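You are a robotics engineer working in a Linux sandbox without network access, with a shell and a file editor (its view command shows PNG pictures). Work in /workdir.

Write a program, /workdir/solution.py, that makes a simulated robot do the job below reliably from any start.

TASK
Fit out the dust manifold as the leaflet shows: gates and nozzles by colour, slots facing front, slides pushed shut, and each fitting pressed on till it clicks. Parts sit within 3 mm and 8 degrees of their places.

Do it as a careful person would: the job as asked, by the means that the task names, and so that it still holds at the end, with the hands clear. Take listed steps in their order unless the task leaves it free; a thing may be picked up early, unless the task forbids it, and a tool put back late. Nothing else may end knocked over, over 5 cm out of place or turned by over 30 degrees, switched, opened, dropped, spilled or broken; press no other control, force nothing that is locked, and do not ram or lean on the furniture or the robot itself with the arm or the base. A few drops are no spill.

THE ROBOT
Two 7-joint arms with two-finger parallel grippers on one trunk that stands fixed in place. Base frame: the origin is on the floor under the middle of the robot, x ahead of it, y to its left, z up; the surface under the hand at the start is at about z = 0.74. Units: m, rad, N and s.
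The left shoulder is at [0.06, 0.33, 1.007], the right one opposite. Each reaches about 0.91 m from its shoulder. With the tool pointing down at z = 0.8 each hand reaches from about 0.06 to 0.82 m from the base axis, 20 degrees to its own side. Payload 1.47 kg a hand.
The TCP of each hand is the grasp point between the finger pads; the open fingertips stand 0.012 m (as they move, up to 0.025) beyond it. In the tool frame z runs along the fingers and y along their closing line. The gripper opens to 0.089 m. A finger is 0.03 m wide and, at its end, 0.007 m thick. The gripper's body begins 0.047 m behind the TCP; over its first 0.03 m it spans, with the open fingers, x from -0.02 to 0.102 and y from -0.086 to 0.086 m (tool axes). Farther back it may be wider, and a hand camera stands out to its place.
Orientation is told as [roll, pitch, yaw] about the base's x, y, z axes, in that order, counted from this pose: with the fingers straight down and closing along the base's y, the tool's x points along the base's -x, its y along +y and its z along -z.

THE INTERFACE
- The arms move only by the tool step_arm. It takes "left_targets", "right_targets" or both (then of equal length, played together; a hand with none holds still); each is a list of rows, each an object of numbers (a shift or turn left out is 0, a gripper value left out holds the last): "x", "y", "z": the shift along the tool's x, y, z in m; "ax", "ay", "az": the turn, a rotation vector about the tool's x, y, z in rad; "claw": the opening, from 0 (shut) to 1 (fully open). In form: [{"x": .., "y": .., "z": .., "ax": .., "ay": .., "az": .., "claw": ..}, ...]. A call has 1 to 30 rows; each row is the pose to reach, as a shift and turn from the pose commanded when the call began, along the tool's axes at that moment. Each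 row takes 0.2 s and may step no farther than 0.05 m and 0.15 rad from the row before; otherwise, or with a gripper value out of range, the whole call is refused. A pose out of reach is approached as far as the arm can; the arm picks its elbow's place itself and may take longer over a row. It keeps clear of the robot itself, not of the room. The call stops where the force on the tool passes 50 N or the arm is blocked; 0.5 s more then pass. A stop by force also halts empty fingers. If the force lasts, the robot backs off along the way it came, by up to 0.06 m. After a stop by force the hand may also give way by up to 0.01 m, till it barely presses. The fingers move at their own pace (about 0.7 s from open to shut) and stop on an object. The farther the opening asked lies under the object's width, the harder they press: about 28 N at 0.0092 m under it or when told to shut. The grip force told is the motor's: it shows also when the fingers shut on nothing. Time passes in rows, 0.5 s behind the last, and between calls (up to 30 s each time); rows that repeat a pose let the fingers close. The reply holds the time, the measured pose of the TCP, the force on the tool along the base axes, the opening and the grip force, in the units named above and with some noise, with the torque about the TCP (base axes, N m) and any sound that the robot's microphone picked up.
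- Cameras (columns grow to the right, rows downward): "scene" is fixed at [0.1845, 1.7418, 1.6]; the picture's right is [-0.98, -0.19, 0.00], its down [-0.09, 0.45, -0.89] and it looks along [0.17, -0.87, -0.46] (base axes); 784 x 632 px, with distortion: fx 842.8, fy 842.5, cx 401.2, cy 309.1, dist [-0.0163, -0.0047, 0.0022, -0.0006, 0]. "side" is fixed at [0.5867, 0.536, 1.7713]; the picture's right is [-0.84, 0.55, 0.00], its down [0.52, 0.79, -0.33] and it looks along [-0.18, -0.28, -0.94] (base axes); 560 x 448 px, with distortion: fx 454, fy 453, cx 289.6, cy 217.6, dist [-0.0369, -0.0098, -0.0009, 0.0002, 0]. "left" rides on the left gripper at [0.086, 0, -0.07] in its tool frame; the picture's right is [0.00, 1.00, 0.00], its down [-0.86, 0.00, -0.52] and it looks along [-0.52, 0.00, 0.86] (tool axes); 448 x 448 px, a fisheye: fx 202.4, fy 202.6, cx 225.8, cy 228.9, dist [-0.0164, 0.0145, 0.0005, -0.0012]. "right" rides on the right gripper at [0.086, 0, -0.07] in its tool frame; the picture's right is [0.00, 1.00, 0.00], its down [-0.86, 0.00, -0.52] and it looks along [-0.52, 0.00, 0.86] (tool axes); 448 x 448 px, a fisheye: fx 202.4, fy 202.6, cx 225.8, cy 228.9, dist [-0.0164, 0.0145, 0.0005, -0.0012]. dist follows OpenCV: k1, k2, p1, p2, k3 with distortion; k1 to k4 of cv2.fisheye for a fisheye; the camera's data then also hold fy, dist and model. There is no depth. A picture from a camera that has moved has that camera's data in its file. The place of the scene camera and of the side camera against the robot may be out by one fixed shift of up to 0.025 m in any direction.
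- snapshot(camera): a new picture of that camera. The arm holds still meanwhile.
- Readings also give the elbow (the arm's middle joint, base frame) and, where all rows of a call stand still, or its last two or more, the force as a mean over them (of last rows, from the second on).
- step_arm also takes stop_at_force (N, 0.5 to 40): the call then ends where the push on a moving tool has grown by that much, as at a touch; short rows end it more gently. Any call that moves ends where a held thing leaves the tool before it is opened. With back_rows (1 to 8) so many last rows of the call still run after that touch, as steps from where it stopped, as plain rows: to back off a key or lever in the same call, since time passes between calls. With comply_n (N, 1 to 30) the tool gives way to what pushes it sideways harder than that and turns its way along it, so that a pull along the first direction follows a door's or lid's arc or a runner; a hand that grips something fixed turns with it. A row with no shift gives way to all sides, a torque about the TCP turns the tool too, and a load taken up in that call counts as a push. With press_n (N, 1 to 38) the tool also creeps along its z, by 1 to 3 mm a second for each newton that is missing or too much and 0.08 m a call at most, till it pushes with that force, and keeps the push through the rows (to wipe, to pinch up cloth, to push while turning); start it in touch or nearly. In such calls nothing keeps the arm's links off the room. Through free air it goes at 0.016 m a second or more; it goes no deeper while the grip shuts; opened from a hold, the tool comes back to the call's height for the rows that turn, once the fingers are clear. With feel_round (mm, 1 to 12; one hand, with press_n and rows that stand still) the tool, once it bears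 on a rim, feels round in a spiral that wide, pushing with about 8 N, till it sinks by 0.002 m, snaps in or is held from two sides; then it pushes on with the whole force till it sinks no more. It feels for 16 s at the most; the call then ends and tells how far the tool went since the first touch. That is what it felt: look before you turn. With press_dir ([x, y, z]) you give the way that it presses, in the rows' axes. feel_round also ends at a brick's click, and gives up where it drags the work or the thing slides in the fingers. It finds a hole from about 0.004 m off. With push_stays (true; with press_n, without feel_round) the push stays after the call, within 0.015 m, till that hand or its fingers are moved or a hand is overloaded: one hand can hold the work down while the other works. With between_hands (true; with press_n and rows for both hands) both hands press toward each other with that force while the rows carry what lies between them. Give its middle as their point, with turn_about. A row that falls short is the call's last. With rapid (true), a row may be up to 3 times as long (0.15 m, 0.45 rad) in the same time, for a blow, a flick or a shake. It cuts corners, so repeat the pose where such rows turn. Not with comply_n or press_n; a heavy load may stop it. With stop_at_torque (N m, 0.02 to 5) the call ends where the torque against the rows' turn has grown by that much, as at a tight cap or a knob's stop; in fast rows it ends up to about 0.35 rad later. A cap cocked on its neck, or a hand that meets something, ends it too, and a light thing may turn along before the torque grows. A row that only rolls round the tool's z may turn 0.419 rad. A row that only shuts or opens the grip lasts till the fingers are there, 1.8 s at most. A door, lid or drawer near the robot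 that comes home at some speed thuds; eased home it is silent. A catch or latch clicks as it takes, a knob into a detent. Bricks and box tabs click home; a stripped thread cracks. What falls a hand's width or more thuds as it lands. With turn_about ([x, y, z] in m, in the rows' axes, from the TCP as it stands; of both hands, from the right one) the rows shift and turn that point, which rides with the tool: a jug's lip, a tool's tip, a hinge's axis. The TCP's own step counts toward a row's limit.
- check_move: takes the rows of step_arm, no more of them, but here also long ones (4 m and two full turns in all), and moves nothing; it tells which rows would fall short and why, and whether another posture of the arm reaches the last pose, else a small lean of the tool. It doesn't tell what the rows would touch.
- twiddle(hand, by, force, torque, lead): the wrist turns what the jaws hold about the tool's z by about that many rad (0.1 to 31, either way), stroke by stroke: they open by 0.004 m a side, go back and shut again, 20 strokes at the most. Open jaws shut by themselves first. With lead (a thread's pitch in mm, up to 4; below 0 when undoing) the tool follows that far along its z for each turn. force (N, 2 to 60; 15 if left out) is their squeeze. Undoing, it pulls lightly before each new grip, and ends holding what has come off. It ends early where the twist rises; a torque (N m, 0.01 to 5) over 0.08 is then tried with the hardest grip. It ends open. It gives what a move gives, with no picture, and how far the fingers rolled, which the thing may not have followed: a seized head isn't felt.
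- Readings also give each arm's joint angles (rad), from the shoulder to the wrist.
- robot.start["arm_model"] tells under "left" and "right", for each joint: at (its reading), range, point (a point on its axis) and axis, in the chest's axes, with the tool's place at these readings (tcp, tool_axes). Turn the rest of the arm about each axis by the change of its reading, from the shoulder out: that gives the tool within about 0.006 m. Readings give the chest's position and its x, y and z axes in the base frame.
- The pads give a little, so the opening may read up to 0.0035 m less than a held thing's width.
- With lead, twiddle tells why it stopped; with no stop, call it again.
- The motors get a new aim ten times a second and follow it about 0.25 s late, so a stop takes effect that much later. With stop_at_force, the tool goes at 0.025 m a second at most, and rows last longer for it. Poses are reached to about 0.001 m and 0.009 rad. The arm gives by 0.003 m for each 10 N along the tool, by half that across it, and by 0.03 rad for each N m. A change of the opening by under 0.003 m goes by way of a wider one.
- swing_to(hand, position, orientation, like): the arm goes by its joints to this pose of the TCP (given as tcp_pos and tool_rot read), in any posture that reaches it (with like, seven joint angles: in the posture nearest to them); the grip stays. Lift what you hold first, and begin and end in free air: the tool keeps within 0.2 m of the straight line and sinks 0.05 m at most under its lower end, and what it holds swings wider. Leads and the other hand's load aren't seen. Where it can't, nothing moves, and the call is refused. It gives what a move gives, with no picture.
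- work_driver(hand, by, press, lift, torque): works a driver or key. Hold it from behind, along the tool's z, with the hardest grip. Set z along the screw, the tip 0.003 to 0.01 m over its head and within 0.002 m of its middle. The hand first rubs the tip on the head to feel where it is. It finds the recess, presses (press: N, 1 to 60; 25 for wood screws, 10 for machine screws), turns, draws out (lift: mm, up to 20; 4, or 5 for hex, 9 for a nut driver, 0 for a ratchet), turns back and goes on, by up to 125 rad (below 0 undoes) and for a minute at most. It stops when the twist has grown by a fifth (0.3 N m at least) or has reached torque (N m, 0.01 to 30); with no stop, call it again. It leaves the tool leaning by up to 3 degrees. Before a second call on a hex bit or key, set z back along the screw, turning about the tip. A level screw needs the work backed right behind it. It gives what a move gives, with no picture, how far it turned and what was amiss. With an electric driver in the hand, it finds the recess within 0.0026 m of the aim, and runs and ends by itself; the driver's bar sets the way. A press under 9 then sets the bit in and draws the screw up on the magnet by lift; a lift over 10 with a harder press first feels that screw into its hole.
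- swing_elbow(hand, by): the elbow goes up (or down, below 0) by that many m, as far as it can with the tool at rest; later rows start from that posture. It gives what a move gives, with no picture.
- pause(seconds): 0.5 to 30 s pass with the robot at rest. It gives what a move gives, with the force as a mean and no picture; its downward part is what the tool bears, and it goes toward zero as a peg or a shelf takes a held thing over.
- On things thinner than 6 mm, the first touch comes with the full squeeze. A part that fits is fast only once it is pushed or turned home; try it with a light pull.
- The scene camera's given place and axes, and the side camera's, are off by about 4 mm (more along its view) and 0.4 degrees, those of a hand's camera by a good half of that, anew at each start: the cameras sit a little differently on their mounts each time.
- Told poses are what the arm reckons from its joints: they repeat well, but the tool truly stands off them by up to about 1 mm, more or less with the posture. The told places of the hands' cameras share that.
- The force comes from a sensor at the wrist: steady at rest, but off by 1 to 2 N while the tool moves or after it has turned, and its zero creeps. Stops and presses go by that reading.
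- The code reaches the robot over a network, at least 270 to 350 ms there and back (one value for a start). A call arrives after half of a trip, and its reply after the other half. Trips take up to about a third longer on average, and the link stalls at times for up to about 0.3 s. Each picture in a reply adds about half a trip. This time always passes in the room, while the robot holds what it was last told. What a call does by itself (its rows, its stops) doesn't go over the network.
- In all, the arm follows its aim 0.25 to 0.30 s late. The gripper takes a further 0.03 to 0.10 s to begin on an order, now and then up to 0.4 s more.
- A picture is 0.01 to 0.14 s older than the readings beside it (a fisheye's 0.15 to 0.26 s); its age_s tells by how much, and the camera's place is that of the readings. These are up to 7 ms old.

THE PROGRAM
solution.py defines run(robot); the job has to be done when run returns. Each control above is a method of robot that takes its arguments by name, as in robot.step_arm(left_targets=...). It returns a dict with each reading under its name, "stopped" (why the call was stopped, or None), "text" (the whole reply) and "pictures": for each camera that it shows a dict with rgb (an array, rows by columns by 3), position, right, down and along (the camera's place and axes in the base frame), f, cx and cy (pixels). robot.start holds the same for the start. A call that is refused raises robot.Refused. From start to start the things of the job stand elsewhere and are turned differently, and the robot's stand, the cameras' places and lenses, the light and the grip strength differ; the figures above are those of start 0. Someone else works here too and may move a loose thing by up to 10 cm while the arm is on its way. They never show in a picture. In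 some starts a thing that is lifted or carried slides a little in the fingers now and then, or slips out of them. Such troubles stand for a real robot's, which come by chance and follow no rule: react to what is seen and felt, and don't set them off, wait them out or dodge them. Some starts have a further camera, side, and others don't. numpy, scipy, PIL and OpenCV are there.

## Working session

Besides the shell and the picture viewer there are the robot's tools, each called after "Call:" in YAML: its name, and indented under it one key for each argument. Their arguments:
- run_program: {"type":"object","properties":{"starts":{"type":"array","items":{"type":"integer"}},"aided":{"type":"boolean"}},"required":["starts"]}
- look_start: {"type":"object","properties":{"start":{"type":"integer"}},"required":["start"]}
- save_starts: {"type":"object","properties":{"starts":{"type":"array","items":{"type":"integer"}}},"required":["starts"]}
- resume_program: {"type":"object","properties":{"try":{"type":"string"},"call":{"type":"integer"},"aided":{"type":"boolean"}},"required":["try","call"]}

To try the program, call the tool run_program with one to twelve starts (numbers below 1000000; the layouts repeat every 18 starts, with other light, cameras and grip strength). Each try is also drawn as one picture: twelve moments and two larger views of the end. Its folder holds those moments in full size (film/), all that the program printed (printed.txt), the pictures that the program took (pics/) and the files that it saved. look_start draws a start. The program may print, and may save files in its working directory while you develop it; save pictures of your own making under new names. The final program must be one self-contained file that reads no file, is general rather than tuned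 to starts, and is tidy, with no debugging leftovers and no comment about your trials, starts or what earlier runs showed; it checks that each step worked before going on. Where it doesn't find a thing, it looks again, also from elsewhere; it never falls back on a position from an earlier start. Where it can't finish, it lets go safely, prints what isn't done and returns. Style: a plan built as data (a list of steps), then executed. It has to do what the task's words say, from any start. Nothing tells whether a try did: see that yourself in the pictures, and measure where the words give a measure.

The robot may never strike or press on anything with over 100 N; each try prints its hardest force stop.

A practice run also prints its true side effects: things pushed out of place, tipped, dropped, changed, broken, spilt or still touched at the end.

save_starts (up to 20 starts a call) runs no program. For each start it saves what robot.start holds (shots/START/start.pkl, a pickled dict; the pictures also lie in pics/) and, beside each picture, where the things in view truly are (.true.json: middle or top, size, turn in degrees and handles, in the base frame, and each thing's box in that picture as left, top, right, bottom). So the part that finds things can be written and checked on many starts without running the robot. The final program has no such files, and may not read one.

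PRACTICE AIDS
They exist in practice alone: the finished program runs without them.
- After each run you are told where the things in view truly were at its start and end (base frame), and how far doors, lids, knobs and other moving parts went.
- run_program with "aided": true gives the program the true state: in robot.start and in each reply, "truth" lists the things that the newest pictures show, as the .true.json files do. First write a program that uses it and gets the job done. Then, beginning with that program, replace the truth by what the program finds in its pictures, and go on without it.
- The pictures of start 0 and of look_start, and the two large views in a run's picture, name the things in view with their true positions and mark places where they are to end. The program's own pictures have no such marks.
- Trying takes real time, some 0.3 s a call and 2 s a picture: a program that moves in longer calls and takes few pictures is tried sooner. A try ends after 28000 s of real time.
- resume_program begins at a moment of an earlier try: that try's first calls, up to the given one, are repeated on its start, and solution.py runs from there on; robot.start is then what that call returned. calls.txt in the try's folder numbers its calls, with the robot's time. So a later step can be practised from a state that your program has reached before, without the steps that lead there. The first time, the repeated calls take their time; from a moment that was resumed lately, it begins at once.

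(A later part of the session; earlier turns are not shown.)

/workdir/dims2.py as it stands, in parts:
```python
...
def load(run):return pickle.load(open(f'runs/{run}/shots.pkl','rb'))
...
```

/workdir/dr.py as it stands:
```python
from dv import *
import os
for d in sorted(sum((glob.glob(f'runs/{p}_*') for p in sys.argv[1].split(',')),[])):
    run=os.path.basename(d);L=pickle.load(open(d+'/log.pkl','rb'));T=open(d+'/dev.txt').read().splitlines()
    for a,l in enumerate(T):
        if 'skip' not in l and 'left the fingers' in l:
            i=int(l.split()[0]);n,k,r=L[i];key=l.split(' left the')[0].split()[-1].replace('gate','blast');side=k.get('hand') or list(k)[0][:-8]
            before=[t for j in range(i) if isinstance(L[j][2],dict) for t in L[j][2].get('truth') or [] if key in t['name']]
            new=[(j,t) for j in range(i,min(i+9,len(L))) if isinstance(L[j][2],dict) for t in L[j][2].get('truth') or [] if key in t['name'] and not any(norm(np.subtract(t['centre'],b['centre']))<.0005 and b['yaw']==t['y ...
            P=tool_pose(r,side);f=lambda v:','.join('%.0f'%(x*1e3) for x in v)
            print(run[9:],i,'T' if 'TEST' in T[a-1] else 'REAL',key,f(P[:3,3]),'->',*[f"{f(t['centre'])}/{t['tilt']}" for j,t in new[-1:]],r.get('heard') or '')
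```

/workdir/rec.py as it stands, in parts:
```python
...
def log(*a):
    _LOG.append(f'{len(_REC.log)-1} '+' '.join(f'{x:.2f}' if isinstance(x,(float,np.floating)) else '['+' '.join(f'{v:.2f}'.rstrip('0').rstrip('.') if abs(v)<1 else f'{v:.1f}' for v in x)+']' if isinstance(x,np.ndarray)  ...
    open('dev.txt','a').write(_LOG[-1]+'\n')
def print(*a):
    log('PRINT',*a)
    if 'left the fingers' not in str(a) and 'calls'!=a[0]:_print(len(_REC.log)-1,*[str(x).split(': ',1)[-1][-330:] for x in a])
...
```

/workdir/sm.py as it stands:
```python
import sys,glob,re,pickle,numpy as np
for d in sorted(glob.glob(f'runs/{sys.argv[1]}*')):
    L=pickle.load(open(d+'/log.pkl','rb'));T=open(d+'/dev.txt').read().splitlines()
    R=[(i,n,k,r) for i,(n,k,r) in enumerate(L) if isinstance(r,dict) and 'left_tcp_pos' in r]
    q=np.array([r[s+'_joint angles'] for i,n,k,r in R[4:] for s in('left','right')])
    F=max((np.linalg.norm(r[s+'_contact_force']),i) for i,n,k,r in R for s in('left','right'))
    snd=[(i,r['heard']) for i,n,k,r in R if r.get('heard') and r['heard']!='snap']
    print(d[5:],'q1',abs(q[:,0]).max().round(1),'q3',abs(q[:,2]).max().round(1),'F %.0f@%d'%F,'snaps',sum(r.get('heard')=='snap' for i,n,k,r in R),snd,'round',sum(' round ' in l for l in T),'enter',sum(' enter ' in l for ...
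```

Call:
run_program:
  starts: [46,47,48,49,50,51,52,53,54,55,56,57]
  aided: true

```text
start 46: the program ran to its end; ended at 726 s after 296 calls; force stops 0; side effects: none; picture: runs/014_start46/film.png
truly, at the start (base frame, m): gate slide middle [0.467, 0.222, 0.751], turned 9.0 degrees; gate slide middle [0.597, 0.087, 0.751], turned 55.0 degrees; gate slide middle [0.47, 0.135, 0.751], turned 57.0 degrees; blast gate middle [0.596, 0.255, 0.765], turned -87.0 degrees; hose nozzle middle [0.524, -0.091, 0.769], turned -168.0 degrees; blast gate middle [0.656, 0.52, 0.765], turned -86.0 degrees; hose nozzle middle [0.609, -0.096, 0.767], turned 98.0 degrees; blast gate middle [0.455, 0.396, 0.765], turned -82.0 degrees; hose nozzle middle [0.516, -0.276, 0.765], turned -175.0 degrees; pipe end cap middle [0.627, 0.376, 0.773], turned 39.0 degrees; vacuum hose cuff middle [0.636, -0.229, 0.773], turned 28.0 degrees; pipe rest middle [0.636, -0.229, 0.746], turned -77.0 degrees
truly, at the end (base frame, m): gate slide middle [0.684, 0.09, 0.848], turned -90.0 degrees; gate slide middle [0.684, 0.185, 0.848], turned -90.0 degrees; gate slide middle [0.684, -0.005, 0.848], turned -90.0 degrees; blast gate middle [0.69, 0.185, 0.839], turned -90.0 degrees; hose nozzle middle [0.69, 0.185, 0.875], turned -138.0 degrees; blast gate middle [0.69, 0.09, 0.839], turned -90.0 degrees; hose nozzle middle [0.69, 0.09, 0.873], turned 111.0 degrees; blast gate middle [0.69, -0.005, 0.839], turned -90.0 degrees; hose nozzle middle [0.69, -0.005, 0.871], turned -145.0 degrees; pipe end cap middle [0.69, 0.254, 0.782], turned 179.0 degrees; vacuum hose cuff middle [0.69, -0.086, 0.782], turned 180.0 degrees
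296 The manifold is fitted out.

start 47: the program ran to its end; ended at 733 s after 302 calls; force stops 0; side effects: none; picture: runs/014_start47/film.png
truly, at the start (base frame, m): gate slide middle [0.356, 0.323, 0.751], turned 142.0 degrees; gate slide middle [0.483, 0.121, 0.751], turned -43.0 degrees; gate slide middle [0.361, 0.11, 0.751], turned -6.0 degrees; blast gate middle [0.488, 0.367, 0.765], turned -90.0 degrees; hose nozzle middle [0.382, -0.001, 0.769], turned -124.0 degrees; blast gate middle [0.493, 0.564, 0.765], turned -87.0 degrees; hose nozzle middle [0.475, -0.073, 0.767], turned -121.0 degrees; blast gate middle [0.39, 0.419, 0.765], turned -93.0 degrees; hose nozzle middle [0.444, -0.222, 0.765], turned -76.0 degrees; pipe end cap middle [0.507, 0.457, 0.773], turned 55.0 degrees; vacuum hose cuff middle [0.673, -0.055, 0.773], turned 15.0 degrees; pipe rest middle [0.673, -0.055, 0.746], turned -89.0 degrees; pipe rest middle [0.507, 0.457, 0.746], turned -55.0 degrees
truly, at the end (base frame, m): gate slide middle [0.584, 0.19, 0.848], turned -90.0 degrees; gate slide middle [0.584, 0.285, 0.848], turned -90.0 degrees; gate slide middle [0.584, 0.095, 0.848], turned -90.0 degrees; blast gate middle [0.59, 0.285, 0.839], turned -90.0 degrees; hose nozzle middle [0.59, 0.285, 0.876], turned -80.0 degrees; blast gate middle [0.59, 0.19, 0.839], turned -90.0 degrees; hose nozzle middle [0.59, 0.19, 0.873], turned -91.0 degrees; blast gate middle [0.59, 0.095, 0.839], turned -90.0 degrees; hose nozzle middle [0.59, 0.095, 0.872], turned -43.0 degrees; pipe end cap middle [0.59, 0.354, 0.782], turned 180.0 degrees; vacuum hose cuff middle [0.59, 0.014, 0.782], turned 1.0 degrees; pipe rest middle [0.507, 0.457, 0.746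], turned -55.0 degrees
302 The manifold is fitted out.

start 48: the program ran to its end; ended at 685 s after 283 calls; force stops 0; side effects: none; picture: runs/014_start48/film.png
truly, at the start (base frame, m): gate slide middle [0.611, 0.189, 0.751], turned -95.0 degrees; gate slide middle [0.635, 0.02, 0.751], turned -84.0 degrees; gate slide middle [0.537, 0.102, 0.751], turned -100.0 degrees; blast gate middle [0.634, 0.29, 0.765], turned -93.0 degrees; hose nozzle middle [0.586, -0.09, 0.769], turned -179.0 degrees; blast gate middle [0.547, 0.498, 0.765], turned -9.0 degrees; hose nozzle middle [0.674, -0.11, 0.767], turned -120.0 degrees; blast gate middle [0.556, 0.419, 0.765], turned -90.0 degrees; hose nozzle middle [0.699, -0.348, 0.765], turned -146.0 degrees; pipe end cap middle [0.689, 0.455, 0.773], turned 20.0 degrees; vacuum hose cuff middle [0.692, -0.22, 0.773], turned -11.0 degrees; pipe rest middle [0.692, -0.22, 0.746], turned -116.0 degrees
truly, at the end (base frame, m): gate slide middle [0.735, -0.005, 0.848], turned -90.0 degrees; gate slide middle [0.734, 0.09, 0.848], turned -90.0 degrees; gate slide middle [0.734, 0.185, 0.848], turned -90.0 degrees; blast gate middle [0.74, 0.185, 0.839], turned -90.0 degrees; hose nozzle middle [0.741, 0.185, 0.876], turned -149.0 degrees; blast gate middle [0.74, 0.09, 0.839], turned -90.0 degrees; hose nozzle middle [0.741, 0.09, 0.874], turned -105.0 degrees; blast gate middle [0.74, -0.005, 0.839], turned -90.0 degrees; hose nozzle middle [0.74, -0.005, 0.871], turned 154.0 degrees; pipe end cap middle [0.74, 0.254, 0.782], turned -180.0 degrees; vacuum hose cuff middle [0.74, -0.086, 0.782], turned 0.0 degrees
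283 The manifold is fitted out.

start 49: the program ran to its end; ended at 654 s after 270 calls; force stops 0; side effects: none; picture: runs/014_start49/film.png
truly, at the start (base frame, m): gate slide middle [0.377, 0.289, 0.751], turned -140.0 degrees; gate slide middle [0.358, 0.194, 0.751], turned -64.0 degrees; gate slide middle [0.47, 0.188, 0.751], turned -81.0 degrees; blast gate middle [0.512, 0.295, 0.765], turned -76.0 degrees; hose nozzle middle [0.394, -0.073, 0.769], turned -8.0 degrees; blast gate middle [0.46, 0.568, 0.765], turned 179.0 degrees; hose nozzle middle [0.525, 0.015, 0.767], turned -61.0 degrees; blast gate middle [0.447, 0.382, 0.765], turned -86.0 degrees; hose nozzle middle [0.434, -0.204, 0.765], turned -36.0 degrees; pipe end cap middle [0.567, 0.43, 0.773], turned 36.0 degrees; vacuum hose cuff middle [0.526, -0.145, 0.773], turned -10.0 degrees; pipe rest middle [0.526, -0.145, 0.746], turned -115.0 degrees
truly, at the end (base frame, m): gate slide middle [0.584, 0.285, 0.848], turned -90.0 degrees; gate slide middle [0.584, 0.095, 0.848], turned -90.0 degrees; gate slide middle [0.584, 0.19, 0.848], turned -90.0 degrees; blast gate middle [0.59, 0.285, 0.839], turned -90.0 degrees; hose nozzle middle [0.591, 0.285, 0.876], turned 37.0 degrees; blast gate middle [0.59, 0.19, 0.839], turned -90.0 degrees; hose nozzle middle [0.591, 0.19, 0.874], turned -89.0 degrees; blast gate middle [0.59, 0.095, 0.839], turned -90.0 degrees; hose nozzle middle [0.59, 0.095, 0.871], turned -6.0 degrees; pipe end cap middle [0.59, 0.354, 0.782], turned 0.0 degrees; vacuum hose cuff middle [0.59, 0.014, 0.782], turned 3.0 degrees; pipe rest middle [0.566, 0.43, 0.746], turned -74.0 degrees
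270 The manifold is fitted out.

start 50: the program ran to its end; ended at 747 s after 308 calls; force stops 0; side effects: none; picture: runs/014_start50/film.png
truly, at the start (base frame, m): gate slide middle [0.5, 0.245, 0.751], turned -97.0 degrees; gate slide middle [0.521, 0.146, 0.751], turned -116.0 degrees; gate slide middle [0.578, 0.059, 0.751], turned 85.0 degrees; blast gate middle [0.596, 0.233, 0.765], turned -66.0 degrees; hose nozzle middle [0.489, -0.15, 0.769], turned -105.0 degrees; blast gate middle [0.588, 0.553, 0.765], turned -149.0 degrees; hose nozzle middle [0.46, -0.037, 0.767], turned -67.0 degrees; blast gate middle [0.601, 0.387, 0.765], turned -66.0 degrees; hose nozzle middle [0.613, -0.135, 0.765], turned -13.0 degrees; pipe end cap middle [0.694, 0.458, 0.773], turned 37.0 degrees; vacuum hose cuff middle [0.738, -0.162, 0.773], turned 0.0 degrees
truly, at the end (base frame, m): gate slide middle [0.684, 0.14, 0.848], turned -90.0 degrees; gate slide middle [0.684, 0.045, 0.848], turned -90.0 degrees; gate slide middle [0.684, 0.234, 0.848], turned -90.0 degrees; blast gate middle [0.69, 0.235, 0.839], turned -90.0 degrees; hose nozzle middle [0.69, 0.235, 0.875], turned -60.0 degrees; blast gate middle [0.69, 0.14, 0.839], turned -90.0 degrees; hose nozzle middle [0.69, 0.14, 0.873], turned -37.0 degrees; blast gate middle [0.69, 0.045, 0.839], turned -90.0 degrees; hose nozzle middle [0.69, 0.045, 0.871], turned 2.0 degrees; pipe end cap middle [0.69, 0.304, 0.782], turned 0.0 degrees; vacuum hose cuff middle [0.69, -0.036, 0.782], turned 0.0 degrees
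308 The manifold is fitted out.

start 51: the program ran to its end; ended at 687 s after 287 calls; force stops 0; side effects: none; picture: runs/014_start51/film.png
truly, at the start (base frame, m): gate slide middle [0.528, 0.308, 0.751], turned -107.0 degrees; gate slide middle [0.432, 0.367, 0.751], turned 123.0 degrees; gate slide middle [0.473, 0.186, 0.751], turned -53.0 degrees; blast gate middle [0.526, 0.425, 0.765], turned -115.0 degrees; hose nozzle middle [0.445, 0.036, 0.769], turned -89.0 degrees; blast gate middle [0.565, 0.67, 0.765], turned -89.0 degrees; hose nozzle middle [0.555, 0.086, 0.767], turned 155.0 degrees; blast gate middle [0.438, 0.528, 0.765], turned -52.0 degrees; hose nozzle middle [0.556, -0.125, 0.765], turned -144.0 degrees; pipe end cap middle [0.736, 0.539, 0.773], turned 53.0 degrees; vacuum hose cuff middle [0.673, -0.02, 0.773], turned -9.0 degrees; pipe rest middle [0.673, -0.02, 0.746], turned -113.0 degrees
truly, at the end (base frame, m): gate slide middle [0.634, 0.335, 0.848], turned -90.0 degrees; gate slide middle [0.634, 0.145, 0.848], turned -90.0 degrees; gate slide middle [0.634, 0.24, 0.848], turned -90.0 degrees; blast gate middle [0.64, 0.335, 0.839], turned -90.0 degrees; hose nozzle middle [0.64, 0.335, 0.875], turned -43.0 degrees; blast gate middle [0.64, 0.24, 0.839], turned -90.0 degrees; hose nozzle middle [0.64, 0.24, 0.873], turned 138.0 degrees; blast gate middle [0.64, 0.145, 0.839], turned -90.0 degrees; hose nozzle middle [0.64, 0.145, 0.871], turned -114.0 degrees; pipe end cap middle [0.64, 0.404, 0.782], turned 0.0 degrees; vacuum hose cuff middle [0.64, 0.064, 0.782], turned -180.0 degrees
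287 The manifold is fitted out.

start 52: the program ran to its end; ended at 710 s after 293 calls; force stops 0; side effects: none; picture: runs/014_start52/film.png
truly, at the start (base frame, m): gate slide middle [0.592, 0.181, 0.751], turned 103.0 degrees; gate slide middle [0.635, 0.11, 0.751], turned -83.0 degrees; gate slide middle [0.594, 0.021, 0.751], turned 167.0 degrees; blast gate middle [0.576, 0.294, 0.765], turned -85.0 degrees; hose nozzle middle [0.548, -0.153, 0.769], turned -80.0 degrees; blast gate middle [0.647, 0.495, 0.765], turned -97.0 degrees; hose nozzle middle [0.637, -0.085, 0.767], turned -89.0 degrees; blast gate middle [0.564, 0.373, 0.765], turned -90.0 degrees; hose nozzle middle [0.534, -0.303, 0.765], turned -48.0 degrees; pipe end cap middle [0.696, 0.33, 0.773], turned 48.0 degrees; vacuum hose cuff middle [0.701, -0.271, 0.773], turned 48.0 degrees; pipe rest middle [0.696, 0.33, 0.746], turned -61.0 degrees
truly, at the end (base frame, m): gate slide middle [0.734, -0.005, 0.848], turned -90.0 degrees; gate slide middle [0.734, 0.09, 0.848], turned -90.0 degrees; gate slide middle [0.734, 0.185, 0.848], turned -90.0 degrees; blast gate middle [0.74, 0.185, 0.839], turned -90.0 degrees; hose nozzle middle [0.74, 0.185, 0.875], turned -51.0 degrees; blast gate middle [0.74, 0.09, 0.839], turned -90.0 degrees; hose nozzle middle [0.74, 0.09, 0.873], turned -74.0 degrees; blast gate middle [0.74, -0.005, 0.839], turned -90.0 degrees; hose nozzle middle [0.74, -0.005, 0.871], turned -125.0 degrees; pipe end cap middle [0.74, 0.254, 0.782], turned -180.0 degrees; vacuum hose cuff middle [0.74, -0.086, 0.782], turned 0.0 degrees
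293 The manifold is fitted out.

start 53: the program ran to its end; ended at 711 s after 284 calls; force stops 0; side effects: none; picture: runs/014_start53/film.png
truly, at the start (base frame, m): gate slide middle [0.455, 0.287, 0.751], turned -85.0 degrees; gate slide middle [0.565, 0.202, 0.751], turned -125.0 degrees; gate slide middle [0.508, 0.085, 0.751], turned -96.0 degrees; blast gate middle [0.548, 0.369, 0.765], turned -89.0 degrees; hose nozzle middle [0.493, -0.089, 0.769], turned -74.0 degrees; blast gate middle [0.664, 0.567, 0.765], turned 177.0 degrees; hose nozzle middle [0.592, 0.054, 0.767], turned -97.0 degrees; blast gate middle [0.466, 0.396, 0.765], turned -85.0 degrees; hose nozzle middle [0.607, -0.106, 0.765], turned -69.0 degrees; pipe end cap middle [0.674, 0.44, 0.773], turned -19.0 degrees; vacuum hose cuff middle [0.71, -0.085, 0.773], turned 11.0 degrees; pipe rest middle [0.71, -0.085, 0.746], turned -94.0 degrees
truly, at the end (base frame, m): gate slide middle [0.684, 0.19, 0.848], turned -90.0 degrees; gate slide middle [0.684, 0.095, 0.848], turned -90.0 degrees; gate slide middle [0.684, 0.285, 0.848], turned -90.0 degrees; blast gate middle [0.69, 0.285, 0.839], turned -90.0 degrees; hose nozzle middle [0.69, 0.285, 0.876], turned -44.0 degrees; blast gate middle [0.69, 0.19, 0.839], turned -90.0 degrees; hose nozzle middle [0.69, 0.19, 0.874], turned -88.0 degrees; blast gate middle [0.69, 0.095, 0.839], turned -90.0 degrees; hose nozzle middle [0.69, 0.095, 0.871], turned -55.0 degrees; pipe end cap middle [0.69, 0.354, 0.782], turned 0.0 degrees; vacuum hose cuff middle [0.69, 0.014, 0.782], turned 0.0 degrees
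284 The manifold is fitted out.

start 54: the program ran to its end; ended at 752 s after 320 calls; force stops 0; side effects: none; picture: runs/014_start54/film.png
truly, at the start (base frame, m): gate slide middle [0.406, 0.336, 0.751], turned -180.0 degrees; gate slide middle [0.37, 0.238, 0.751], turned -70.0 degrees; gate slide middle [0.474, 0.254, 0.751], turned -51.0 degrees; blast gate middle [0.515, 0.477, 0.765], turned -169.0 degrees; hose nozzle middle [0.476, 0.117, 0.769], turned 119.0 degrees; blast gate middle [0.409, 0.665, 0.765], turned -81.0 degrees; hose nozzle middle [0.52, 0.037, 0.767], turned 10.0 degrees; blast gate middle [0.387, 0.424, 0.765], turned -55.0 degrees; hose nozzle middle [0.478, -0.114, 0.765], turned 133.0 degrees; pipe end cap middle [0.555, 0.603, 0.773], turned 9.0 degrees; vacuum hose cuff middle [0.611, -0.011, 0.773], turned -13.0 degrees; pipe rest middle [0.554, 0.603, 0.746], turned -101.0 degrees; leaflet middle [0.787, 0.281, 0.873], turned -106.0 degrees; pipe rest middle [0.611, -0.011, 0.746], turned -118.0 degrees
truly, at the end (base frame, m): gate slide middle [0.584, 0.24, 0.848], turned -90.0 degrees; gate slide middle [0.584, 0.145, 0.848], turned -90.0 degrees; gate slide middle [0.584, 0.335, 0.848], turned -90.0 degrees; blast gate middle [0.59, 0.335, 0.839], turned -90.0 degrees; hose nozzle middle [0.59, 0.335, 0.876], turned 151.0 degrees; blast gate middle [0.59, 0.24, 0.839], turned -90.0 degrees; hose nozzle middle [0.59, 0.24, 0.873], turned 24.0 degrees; blast gate middle [0.59, 0.145, 0.839], turned -90.0 degrees; hose nozzle middle [0.59, 0.145, 0.871], turned 147.0 degrees; pipe end cap middle [0.59, 0.404, 0.782], turned 1.0 degrees; vacuum hose cuff middle [0.59, 0.064, 0.782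], turned 7.0 degrees; pipe rest middle [0.554, 0.603, 0.746], turned -101.0 degrees
320 The manifold is fitted out.

start 55: the program ran to its end; ended at 722 s after 301 calls; force stops 0; side effects: none; picture: runs/014_start55/film.png
truly, at the start (base frame, m): gate slide middle [0.341, 0.246, 0.751], turned -59.0 degrees; gate slide middle [0.482, 0.256, 0.751], turned -117.0 degrees; gate slide middle [0.357, 0.143, 0.751], turned -113.0 degrees; blast gate middle [0.496, 0.381, 0.765], turned -14.0 degrees; hose nozzle middle [0.363, -0.153, 0.769], turned -68.0 degrees; blast gate middle [0.337, 0.516, 0.765], turned -108.0 degrees; hose nozzle middle [0.346, 0.04, 0.767], turned -116.0 degrees; blast gate middle [0.415, 0.38, 0.765], turned 0.0 degrees; hose nozzle middle [0.449, -0.093, 0.765], turned 143.0 degrees; pipe end cap middle [0.478, 0.503, 0.773], turned 13.0 degrees; vacuum hose cuff middle [0.524, -0.206, 0.773], turned 28.0 degrees; pipe rest middle [0.524, -0.206, 0.746], turned -76.0 degrees; pipe rest middle [0.478, 0.503, 0.746], turned -97.0 degrees
truly, at the end (base frame, m): gate slide middle [0.534, 0.14, 0.848], turned -90.0 degrees; gate slide middle [0.534, 0.235, 0.848], turned -90.0 degrees; gate slide middle [0.534, 0.045, 0.848], turned -90.0 degrees; blast gate middle [0.54, 0.235, 0.839], turned -90.0 degrees; hose nozzle middle [0.54, 0.235, 0.875], turned -24.0 degrees; blast gate middle [0.54, 0.14, 0.839], turned -90.0 degrees; hose nozzle middle [0.54, 0.14, 0.873], turned -100.0 degrees; blast gate middle [0.54, 0.045, 0.839], turned -90.0 degrees; hose nozzle middle [0.54, 0.045, 0.871], turned 143.0 degrees; pipe end cap middle [0.54, 0.304, 0.782], turned 1.0 degrees; vacuum hose cuff middle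 [0.54, -0.036, 0.782], turned 0.0 degrees; pipe rest middle [0.478, 0.503, 0.746], turned -97.0 degrees
111 the red gate's slide has slid too far in the fingers
301 The manifold is fitted out.

start 56: the program ran to its end; ended at 720 s after 287 calls; force stops 0; side effects: none; picture: runs/014_start56/film.png
truly, at the start (base frame, m): gate slide middle [0.566, 0.188, 0.751], turned -68.0 degrees; gate slide middle [0.61, 0.036, 0.751], turned 9.0 degrees; gate slide middle [0.528, 0.06, 0.751], turned 94.0 degrees; blast gate middle [0.47, 0.331, 0.765], turned -103.0 degrees; hose nozzle middle [0.587, -0.139, 0.769], turned -120.0 degrees; blast gate middle [0.59, 0.392, 0.765], turned -79.0 degrees; hose nozzle middle [0.454, -0.023, 0.767], turned -62.0 degrees; blast gate middle [0.591, 0.301, 0.765], turned -59.0 degrees; hose nozzle middle [0.629, -0.231, 0.765], turned 130.0 degrees; pipe end cap middle [0.664, 0.536, 0.773], turned 32.0 degrees; vacuum hose cuff middle [0.689, -0.13, 0.773], turned 26.0 degrees; pipe rest middle [0.69, -0.13, 0.746], turned -78.0 degrees
truly, at the end (base frame, m): gate slide middle [0.684, 0.045, 0.848], turned -90.0 degrees; gate slide middle [0.684, 0.14, 0.848], turned -90.0 degrees; gate slide middle [0.684, 0.235, 0.848], turned -90.0 degrees; blast gate middle [0.69, 0.235, 0.839], turned -90.0 degrees; hose nozzle middle [0.691, 0.235, 0.876], turned -89.0 degrees; blast gate middle [0.69, 0.14, 0.839], turned -90.0 degrees; hose nozzle middle [0.69, 0.14, 0.873], turned -34.0 degrees; blast gate middle [0.69, 0.045, 0.839], turned -90.0 degrees; hose nozzle middle [0.69, 0.045, 0.871], turned 177.0 degrees; pipe end cap middle [0.69, 0.304, 0.782], turned 179.0 degrees; vacuum hose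 cuff middle [0.69, -0.036, 0.782], turned 0.0 degrees
287 The manifold is fitted out.

start 57: the program ran to its end; ended at 760 s after 300 calls; force stops 0; side effects: none; picture: runs/014_start57/film.png
truly, at the start (base frame, m): gate slide middle [0.602, 0.004, 0.751], turned 131.0 degrees; gate slide middle [0.553, 0.145, 0.751], turned 21.0 degrees; gate slide middle [0.485, 0.058, 0.751], turned 167.0 degrees; blast gate middle [0.597, 0.259, 0.765], turned 150.0 degrees; hose nozzle middle [0.472, -0.263, 0.769], turned -70.0 degrees; blast gate middle [0.57, 0.449, 0.765], turned -96.0 degrees; hose nozzle middle [0.476, -0.135, 0.767], turned -128.0 degrees; blast gate middle [0.484, 0.304, 0.765], turned -146.0 degrees; hose nozzle middle [0.608, -0.329, 0.765], turned 70.0 degrees; pipe end cap middle [0.712, 0.393, 0.773], turned -8.0 degrees; vacuum hose cuff middle [0.59, -0.224, 0.773], turned 46.0 degrees; pipe rest middle [0.59, -0.224, 0.746], turned -58.0 degrees
truly, at the end (base frame, m): gate slide middle [0.684, 0.04, 0.848], turned -90.0 degrees; gate slide middle [0.684, -0.055, 0.848], turned -90.0 degrees; gate slide middle [0.684, 0.135, 0.848], turned -90.0 degrees; blast gate middle [0.69, 0.135, 0.839], turned -90.0 degrees; hose nozzle middle [0.69, 0.135, 0.875], turned 5.0 degrees; blast gate middle [0.69, 0.04, 0.839], turned -90.0 degrees; hose nozzle middle [0.69, 0.04, 0.873], turned -141.0 degrees; blast gate middle [0.69, -0.055, 0.839], turned -90.0 degrees; hose nozzle middle [0.69, -0.055, 0.871], turned 116.0 degrees; pipe end cap middle [0.69, 0.204, 0.782], turned 180.0 degrees; vacuum hose cuff middle [0.69, -0.136, 0.782], turned 0.0 degrees
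300 The manifold is fitted out.
```

```bash
cd /workdir && ls && wc -l src/*.py && python dr.py 014; python sm.py 014; python fs.py 014
```

```text
b1.py
b2.py
b2s.py
build.py
cam0.py
ch.py
cw.py
d1.py
d2.py
d3.py
d_view_old.py
dims.py
dims2.py
dr.py
dv.py
e1.py
e2.py
e3.py
e4.py
ed.py
ex1.py
fs.py
ld.py
ld2.py
lg.py
lib0.py
mont.py
pics
q6.py
q7.py
rec.py
runs
se.py
shots
sl.py
sm.py
solution.py
src
st.py
start0
stress.py
t1.py
t10.py
t11.py
t12.py
t13.py
t14.py
t15.py
t16.py
t17.py
t18.py
t19.py
t2.py
t20.py
t21.py
t22.py
t23.py
t3.py
t4.py
t5.py
t6.py
t7.py
t8.py
t9.py
tr.py
v
x1.py
   77 src/a_base.py
   69 src/b_mesh.py
  106 src/c_shapes.py
  267 src/d_view.py
  261 src/e1_parts.py
  273 src/e2_world.py
  206 src/f_arm.py
  562 src/g_job.py
   38 src/h_plan.py
 1859 total
014_start46 q1 1.2 q3 1.2 F 4@39 snaps 8 [] round 4 enter 3 nofollow 0 lost 1 elbow 8 refused []
014_start47 q1 1.3 q3 1.2 F 6@245 snaps 8 [] round 2 enter 3 nofollow 0 lost 1 elbow 17 refused []
014_start48 q1 1.1 q3 1.0 F 3@48 snaps 8 [] round 3 enter 4 nofollow 0 lost 1 elbow 6 refused []
014_start49 q1 1.4 q3 0.8 F 3@97 snaps 8 [] round 1 enter 3 nofollow 0 lost 0 elbow 5 refused []
014_start50 q1 1.2 q3 0.9 F 4@131 snaps 8 [] round 4 enter 3 nofollow 0 lost 2 elbow 13 refused []
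014_start51 q1 1.3 q3 1.3 F 3@91 snaps 8 [] round 0 enter 3 nofollow 0 lost 0 elbow 15 refused []
014_start52 q1 1.1 q3 1.0 F 4@175 snaps 8 [] round 4 enter 3 nofollow 0 lost 1 elbow 5 refused []
014_start53 q1 1.2 q3 0.8 F 5@207 snaps 8 [] round 2 enter 3 nofollow 0 lost 1 elbow 6 refused []
014_start54 q1 1.9 q3 1.9 F 4@17 snaps 8 [] round 0 enter 3 nofollow 0 lost 1 elbow 22 refused []
014_start55 q1 1.2 q3 0.8 F 4@108 snaps 8 [] round 1 enter 3 nofollow 0 lost 1 elbow 9 refused []
014_start56 q1 0.9 q3 0.8 F 7@230 snaps 8 [] round 1 enter 3 nofollow 0 lost 2 elbow 9 refused []
014_start57 q1 1.1 q3 1.2 F 2@264 snaps 8 [] round 4 enter 3 nofollow 0 lost 1 elbow 7 refused []
start46 bl0.0/0:1s bl0.0/0:0R bl0.0/0:0R no0.0/1:1R no0.0/0:0s no0.0/1:1s ca0.3/0:2s cu0.0/0:1R
start47 bl0.0/0:1R bl0.0/0:1R bl0.0/0:0s no1.0/1:1s no0.0/1:1s no1.0/0:6s ca0.3/0:3s cu0.0/0:1s
start48 bl0.0/0:1R bl0.0/0:1R bl0.0/0:0R no1.4/1:1s no1.4/1:0s no0.0/0:1s ca0.3/0:3s cu0.0/0:1s
start49 bl0.0/0:1s bl0.0/0:0s bl0.0/0:1s no1.4/2:0s no1.4/1:1s no0.0/0:1s ca0.3/0:1s cu0.0/0:1R
start50 bl0.0/0:2s bl0.0/0:1R bl0.0/0:1R no0.0/0:1R no0.0/0:1s no0.0/0:0s ca0.3/0:2s cu0.0/0:1R
start51 bl0.0/0:1s bl0.0/0:1s bl0.0/0:1s no0.0/0:1s no0.0/1:1s no0.0/0:1s ca0.3/0:2s cu0.0/0:2s
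start52 bl0.0/0:1R bl0.0/0:1R bl0.0/0:1R no0.0/0:1s no0.0/0:1s no0.0/0:1s ca0.3/0:3s cu0.0/0:1s
start53 bl0.0/0:1R bl0.0/0:2s bl0.0/0:1R no1.0/1:1s no1.0/0:5s no0.0/0:1s ca0.3/0:1s cu0.0/0:1s
start54 bl0.0/0:1s bl0.0/0:0s bl0.0/0:1s no1.0/1:1s no0.0/0:1s no0.0/1:1s ca0.3/0:2s cu0.0/0:1s
start55 bl0.0/0:1s bl0.0/0:1R bl0.0/0:1s no0.0/0:0s no0.0/0:1s no0.0/0:0s ca0.3/0:1s cu0.0/0:1s
start56 bl0.0/0:1R bl0.0/0:1s bl0.0/0:1s no1.4/1:1s no0.0/1:1s no0.0/0:1s ca0.3/0:1s cu0.0/0:1s
start57 bl0.0/0:0R bl0.0/0:0R bl0.0/0:1R no0.0/1:1s no0.0/1:1s no0.0/1:1s ca0.3/0:2s cu0.0/0:1R
```

```bash
cd /workdir && cat ch.py; cat build.py; ls -d */ | head -30; ls tries 2>/dev/null | tail -20
```

```text
import pickle,sys,numpy as np
L=pickle.load(open(f'runs/{sys.argv[1]}/log.pkl','rb'));a=int(sys.argv[2]) if len(sys.argv)>2 else 0;b=int(sys.argv[3]) if len(sys.argv)>3 else 9999
seen=[]
for i,(n,k,r) in enumerate(L):
    if isinstance(r,dict):
        for t in r.get('truth') or []:
            c=np.array(t['centre'])*1e3
            if not any(m==t['name'] and np.linalg.norm(c-d)<1.2 and abs((y-t['yaw']+90)%180-90)<3 for m,d,y in seen):
                seen.append((t['name'],c,t['yaw']))
                if a<=i<=b:print(i,t['name'].split()[-1],c.round(1),t['yaw'],t.get('tilt'))
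import glob,sys,re,ast
s=''.join(open(f).read() for f in sorted(glob.glob('src/*.py')))
if sys.argv[1]=='dev':s+=''.join(open(f).read() for f in sys.argv[2:])+open('rec.py').read()
else:
    s=re.sub(r'\n *if [^\n]*:\n +log\([^\n]*\)(?=\n( *)\S|\n\n)',lambda m:'' if m.group(1) is None or len(m.group(1))<=len(re.match(r'\n( *)',m.group(0)).group(1)) else m.group(0),s)
    s=re.sub(r'\n +log\([^\n]*\)(?=\n)','',s)
ast.parse(s);open('solution.py','w').write(s)
pics/
runs/
shots/
src/
start0/
v/
```

```bash
cd /workdir && python ch.py 014_start54 | grep -i cuff; python ch.py 014_start49 | grep -i cuff; ls runs/014_start54; python - <<'E'
import pickle,numpy as np
for r in ('014_start54','014_start49'):
    L=pickle.load(open(f'runs/{r}/log.pkl','rb'))
    print(len(L))
    for i,(n,k,x) in enumerate(L[-25:],len(L)-25):
        if isinstance(x,dict):
            for t in x.get('truth') or []:
                if 'cuff' in t['name']: print(i,t)
E
```

```text
0 cuff [611. -11. 773.] -13.0 90
305 cuff [611. -10. 773.] 151.0 90
306 cuff [611. -11. 803.] 158.0 90
307 cuff [589.  24. 792.] -157.0 90
309 cuff [590.  34. 781.] 97.0 91
310 cuff [590.  63. 782.] 93.0 90
312 cuff [590.  64. 782.] 7.0 90
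0 cuff [ 526. -145.  773.] -10.0 90
255 cuff [ 526. -145.  773.] 155.0 90
256 cuff [ 526. -145.  803.] 157.0 90
257 cuff [590. -25. 791.] -167.0 90
258 cuff [590. -25. 791.] -164.0 90
259 cuff [590. -16. 783.] 135.0 90
260 cuff [590.  -4. 782.] -174.0 90
261 cuff [590.  14. 782.] -7.0 90
262 cuff [590.  14. 782.] 3.0 90
calls.txt
dev.txt
film
film.png
log.pkl
pics
printed.txt
solution.py
state.pkl
321
296 {'name': 'vacuum hose cuff', 'centre': [0.611, -0.011, 0.773], 'size': [0.054, 0.054, 0.052], 'yaw': -13.0, 'tilt': 90, 'foot_top_z': [0.746, 0.8]}
297 {'name': 'vacuum hose cuff', 'centre': [0.611, -0.011, 0.773], 'size': [0.054, 0.054, 0.052], 'yaw': -13.0, 'tilt': 90, 'foot_top_z': [0.746, 0.8]}
298 {'name': 'vacuum hose cuff', 'centre': [0.611, -0.011, 0.773], 'size': [0.054, 0.054, 0.052], 'yaw': -13.0, 'tilt': 90, 'foot_top_z': [0.746, 0.8]}
299 {'name': 'vacuum hose cuff', 'centre': [0.611, -0.011, 0.773], 'size': [0.054, 0.054, 0.052], 'yaw': -13.0, 'tilt': 90, 'foot_top_z': [0.746, 0.8]}
300 {'name': 'vacuum hose cuff', 'centre': [0.611, -0.011, 0.773], 'size': [0.054, 0.054, 0.052], 'yaw': -13.0, 'tilt': 90, 'foot_top_z': [0.746, 0.8]}
301 {'name': 'vacuum hose cuff', 'centre': [0.611, -0.011, 0.773], 'size': [0.054, 0.054, 0.052], 'yaw': -13.0, 'tilt': 90, 'foot_top_z': [0.746, 0.8]}
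302 {'name': 'vacuum hose cuff', 'centre': [0.611, -0.011, 0.773], 'size': [0.054, 0.054, 0.052], 'yaw': -13.0, 'tilt': 90, 'foot_top_z': [0.746, 0.8]}
303 {'name': 'vacuum hose cuff', 'centre': [0.611, -0.011, 0.773], 'size': [0.054, 0.054, 0.052], 'yaw': -13.0, 'tilt': 90, 'foot_top_z': [0.746, 0.8]}
304 {'name': 'vacuum hose cuff', 'centre': [0.611, -0.011, 0.773], 'size': [0.054, 0.054, 0.052], 'yaw': -13.0, 'tilt': 90, 'foot_top_z': [0.746, 0.8]}
305 {'name': 'vacuum hose cuff', 'centre': [0.611, -0.01, 0.773], 'size': [0.054, 0.054, 0.052], 'yaw': 151.0, 'tilt': 90, 'foot_top_z': [0.746, 0.8]}
306 {'name': 'vacuum hose cuff', 'centre': [0.611, -0.011, 0.803], 'size': [0.054, 0.054, 0.052], 'yaw': 158.0, 'tilt': 90, 'foot_top_z': [0.776, 0.83]}
307 {'name': 'vacuum hose cuff', 'centre': [0.589, 0.024, 0.792], 'size': [0.054, 0.054, 0.052], 'yaw': -157.0, 'tilt': 90, 'foot_top_z': [0.765, 0.819]}
308 {'name': 'vacuum hose cuff', 'centre': [0.589, 0.024, 0.792], 'size': [0.054, 0.054, 0.052], 'yaw': -156.0, 'tilt': 90, 'foot_top_z': [0.765, 0.819]}
309 {'name': 'vacuum hose cuff', 'centre': [0.59, 0.034, 0.781], 'size': [0.054, 0.054, 0.052], 'yaw': 97.0, 'tilt': 91, 'foot_top_z': [0.754, 0.808]}
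310 {'name': 'vacuum hose cuff', 'centre': [0.59, 0.063, 0.782], 'size': [0.054, 0.054, 0.052], 'yaw': 93.0, 'tilt': 90, 'foot_top_z': [0.755, 0.809]}
311 {'name': 'vacuum hose cuff', 'centre': [0.59, 0.064, 0.782], 'size': [0.054, 0.054, 0.052], 'yaw': 91.0, 'tilt': 90, 'foot_top_z': [0.755, 0.809]}
312 {'name': 'vacuum hose cuff', 'centre': [0.59, 0.064, 0.782], 'size': [0.054, 0.054, 0.052], 'yaw': 7.0, 'tilt': 90, 'foot_top_z': [0.755, 0.809]}
313 {'name': 'vacuum hose cuff', 'centre': [0.59, 0.064, 0.782], 'size': [0.054, 0.054, 0.052], 'yaw': 7.0, 'tilt': 90, 'foot_top_z': [0.755, 0.809]}
314 {'name': 'vacuum hose cuff', 'centre': [0.59, 0.064, 0.782], 'size': [0.054, 0.054, 0.052], 'yaw': 7.0, 'tilt': 90, 'foot_top_z': [0.755, 0.809]}
315 {'name': 'vacuum hose cuff', 'centre': [0.59, 0.064, 0.782], 'size': [0.054, 0.054, 0.052], 'yaw': 7.0, 'tilt': 90, 'foot_top_z': [0.755, 0.809]}
316 {'name': 'vacuum hose cuff', 'centre': [0.59, 0.064, 0.782], 'size': [0.054, 0.054, 0.052], 'yaw': 7.0, 'tilt': 90, 'foot_top_z': [0.755, 0.809]}
317 {'name': 'vacuum hose cuff', 'centre': [0.59, 0.064, 0.782], 'size': [0.054, 0.054, 0.052], 'yaw': 7.0, 'tilt': 90, 'foot_top_z': [0.755, 0.809]}
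318 {'name': 'vacuum hose cuff', 'centre': [0.59, 0.064, 0.782], 'size': [0.054, 0.054, 0.052], 'yaw': 7.0, 'tilt': 90, 'foot_top_z': [0.755, 0.809]}
319 {'name': 'vacuum hose cuff', 'centre': [0.59, 0.064, 0.782], 'size': [0.054, 0.054, 0.052], 'yaw': 7.0, 'tilt': 90, 'foot_top_z': [0.755, 0.809]}
320 {'name': 'vacuum hose cuff', 'centre': [0.59, 0.064, 0.782], 'size': [0.054, 0.054, 0.052], 'yaw': 7.0, 'tilt': 90, 'foot_top_z': [0.755, 0.809]}
271
246 {'name': 'vacuum hose cuff', 'centre': [0.526, -0.145, 0.773], 'size': [0.054, 0.054, 0.052], 'yaw': -10.0, 'tilt': 90, 'foot_top_z': [0.746, 0.8]}
247 {'name': 'vacuum hose cuff', 'centre': [0.526, -0.145, 0.773], 'size': [0.054, 0.054, 0.052], 'yaw': -10.0, 'tilt': 90, 'foot_top_z': [0.746, 0.8]}
248 {'name': 'vacuum hose cuff', 'centre': [0.526, -0.145, 0.773], 'size': [0.054, 0.054, 0.052], 'yaw': -10.0, 'tilt': 90, 'foot_top_z': [0.746, 0.8]}
249 {'name': 'vacuum hose cuff', 'centre': [0.526, -0.145, 0.773], 'size': [0.054, 0.054, 0.052], 'yaw': -10.0, 'tilt': 90, 'foot_top_z': [0.746, 0.8]}
250 {'name': 'vacuum hose cuff', 'centre': [0.526, -0.145, 0.773], 'size': [0.054, 0.054, 0.052], 'yaw': -10.0, 'tilt': 90, 'foot_top_z': [0.746, 0.8]}
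251 {'name': 'vacuum hose cuff', 'centre': [0.526, -0.145, 0.773], 'size': [0.054, 0.054, 0.052], 'yaw': -10.0, 'tilt': 90, 'foot_top_z': [0.746, 0.8]}
252 {'name': 'vacuum hose cuff', 'centre': [0.526, -0.145, 0.773], 'size': [0.054, 0.054, 0.052], 'yaw': -10.0, 'tilt': 90, 'foot_top_z': [0.746, 0.8]}
253 {'name': 'vacuum hose cuff', 'centre': [0.526, -0.145, 0.773], 'size': [0.054, 0.054, 0.052], 'yaw': -10.0, 'tilt': 90, 'foot_top_z': [0.746, 0.8]}
254 {'name': 'vacuum hose cuff', 'centre': [0.526, -0.145, 0.773], 'size': [0.054, 0.054, 0.052], 'yaw': -10.0, 'tilt': 90, 'foot_top_z': [0.746, 0.8]}
255 {'name': 'vacuum hose cuff', 'centre': [0.526, -0.145, 0.773], 'size': [0.054, 0.054, 0.052], 'yaw': 155.0, 'tilt': 90, 'foot_top_z': [0.746, 0.8]}
256 {'name': 'vacuum hose cuff', 'centre': [0.526, -0.145, 0.803], 'size': [0.054, 0.054, 0.052], 'yaw': 157.0, 'tilt': 90, 'foot_top_z': [0.776, 0.83]}
257 {'name': 'vacuum hose cuff', 'centre': [0.59, -0.025, 0.791], 'size': [0.054, 0.054, 0.052], 'yaw': -167.0, 'tilt': 90, 'foot_top_z': [0.764, 0.818]}
258 {'name': 'vacuum hose cuff', 'centre': [0.59, -0.025, 0.791], 'size': [0.054, 0.054, 0.052], 'yaw': -164.0, 'tilt': 90, 'foot_top_z': [0.764, 0.818]}
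259 {'name': 'vacuum hose cuff', 'centre': [0.59, -0.016, 0.783], 'size': [0.054, 0.054, 0.052], 'yaw': 135.0, 'tilt': 90, 'foot_top_z': [0.756, 0.81]}
260 {'name': 'vacuum hose cuff', 'centre': [0.59, -0.004, 0.782], 'size': [0.054, 0.054, 0.052], 'yaw': -174.0, 'tilt': 90, 'foot_top_z': [0.755, 0.809]}
261 {'name': 'vacuum hose cuff', 'centre': [0.59, 0.014, 0.782], 'size': [0.054, 0.054, 0.052], 'yaw': -7.0, 'tilt': 90, 'foot_top_z': [0.755, 0.809]}
262 {'name': 'vacuum hose cuff', 'centre': [0.59, 0.014, 0.782], 'size': [0.054, 0.054, 0.052], 'yaw': 3.0, 'tilt': 90, 'foot_top_z': [0.755, 0.809]}
263 {'name': 'vacuum hose cuff', 'centre': [0.59, 0.014, 0.782], 'size': [0.054, 0.054, 0.052], 'yaw': 3.0, 'tilt': 90, 'foot_top_z': [0.755, 0.809]}
264 {'name': 'vacuum hose cuff', 'centre': [0.59, 0.014, 0.782], 'size': [0.054, 0.054, 0.052], 'yaw': 3.0, 'tilt': 90, 'foot_top_z': [0.755, 0.809]}
265 {'name': 'vacuum hose cuff', 'centre': [0.59, 0.014, 0.782], 'size': [0.054, 0.054, 0.052], 'yaw': 3.0, 'tilt': 90, 'foot_top_z': [0.755, 0.809]}
266 {'name': 'vacuum hose cuff', 'centre': [0.59, 0.014, 0.782], 'size': [0.054, 0.054, 0.052], 'yaw': 3.0, 'tilt': 90, 'foot_top_z': [0.755, 0.809]}
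267 {'name': 'vacuum hose cuff', 'centre': [0.59, 0.014, 0.782], 'size': [0.054, 0.054, 0.052], 'yaw': 3.0, 'tilt': 90, 'foot_top_z': [0.755, 0.809]}
268 {'name': 'vacuum hose cuff', 'centre': [0.59, 0.014, 0.782], 'size': [0.054, 0.054, 0.052], 'yaw': 3.0, 'tilt': 90, 'foot_top_z': [0.755, 0.809]}
269 {'name': 'vacuum hose cuff', 'centre': [0.59, 0.014, 0.782], 'size': [0.054, 0.054, 0.052], 'yaw': 3.0, 'tilt': 90, 'foot_top_z': [0.755, 0.809]}
270 {'name': 'vacuum hose cuff', 'centre': [0.59, 0.014, 0.782], 'size': [0.054, 0.054, 0.052], 'yaw': 3.0, 'tilt': 90, 'foot_top_z': [0.755, 0.809]}
```

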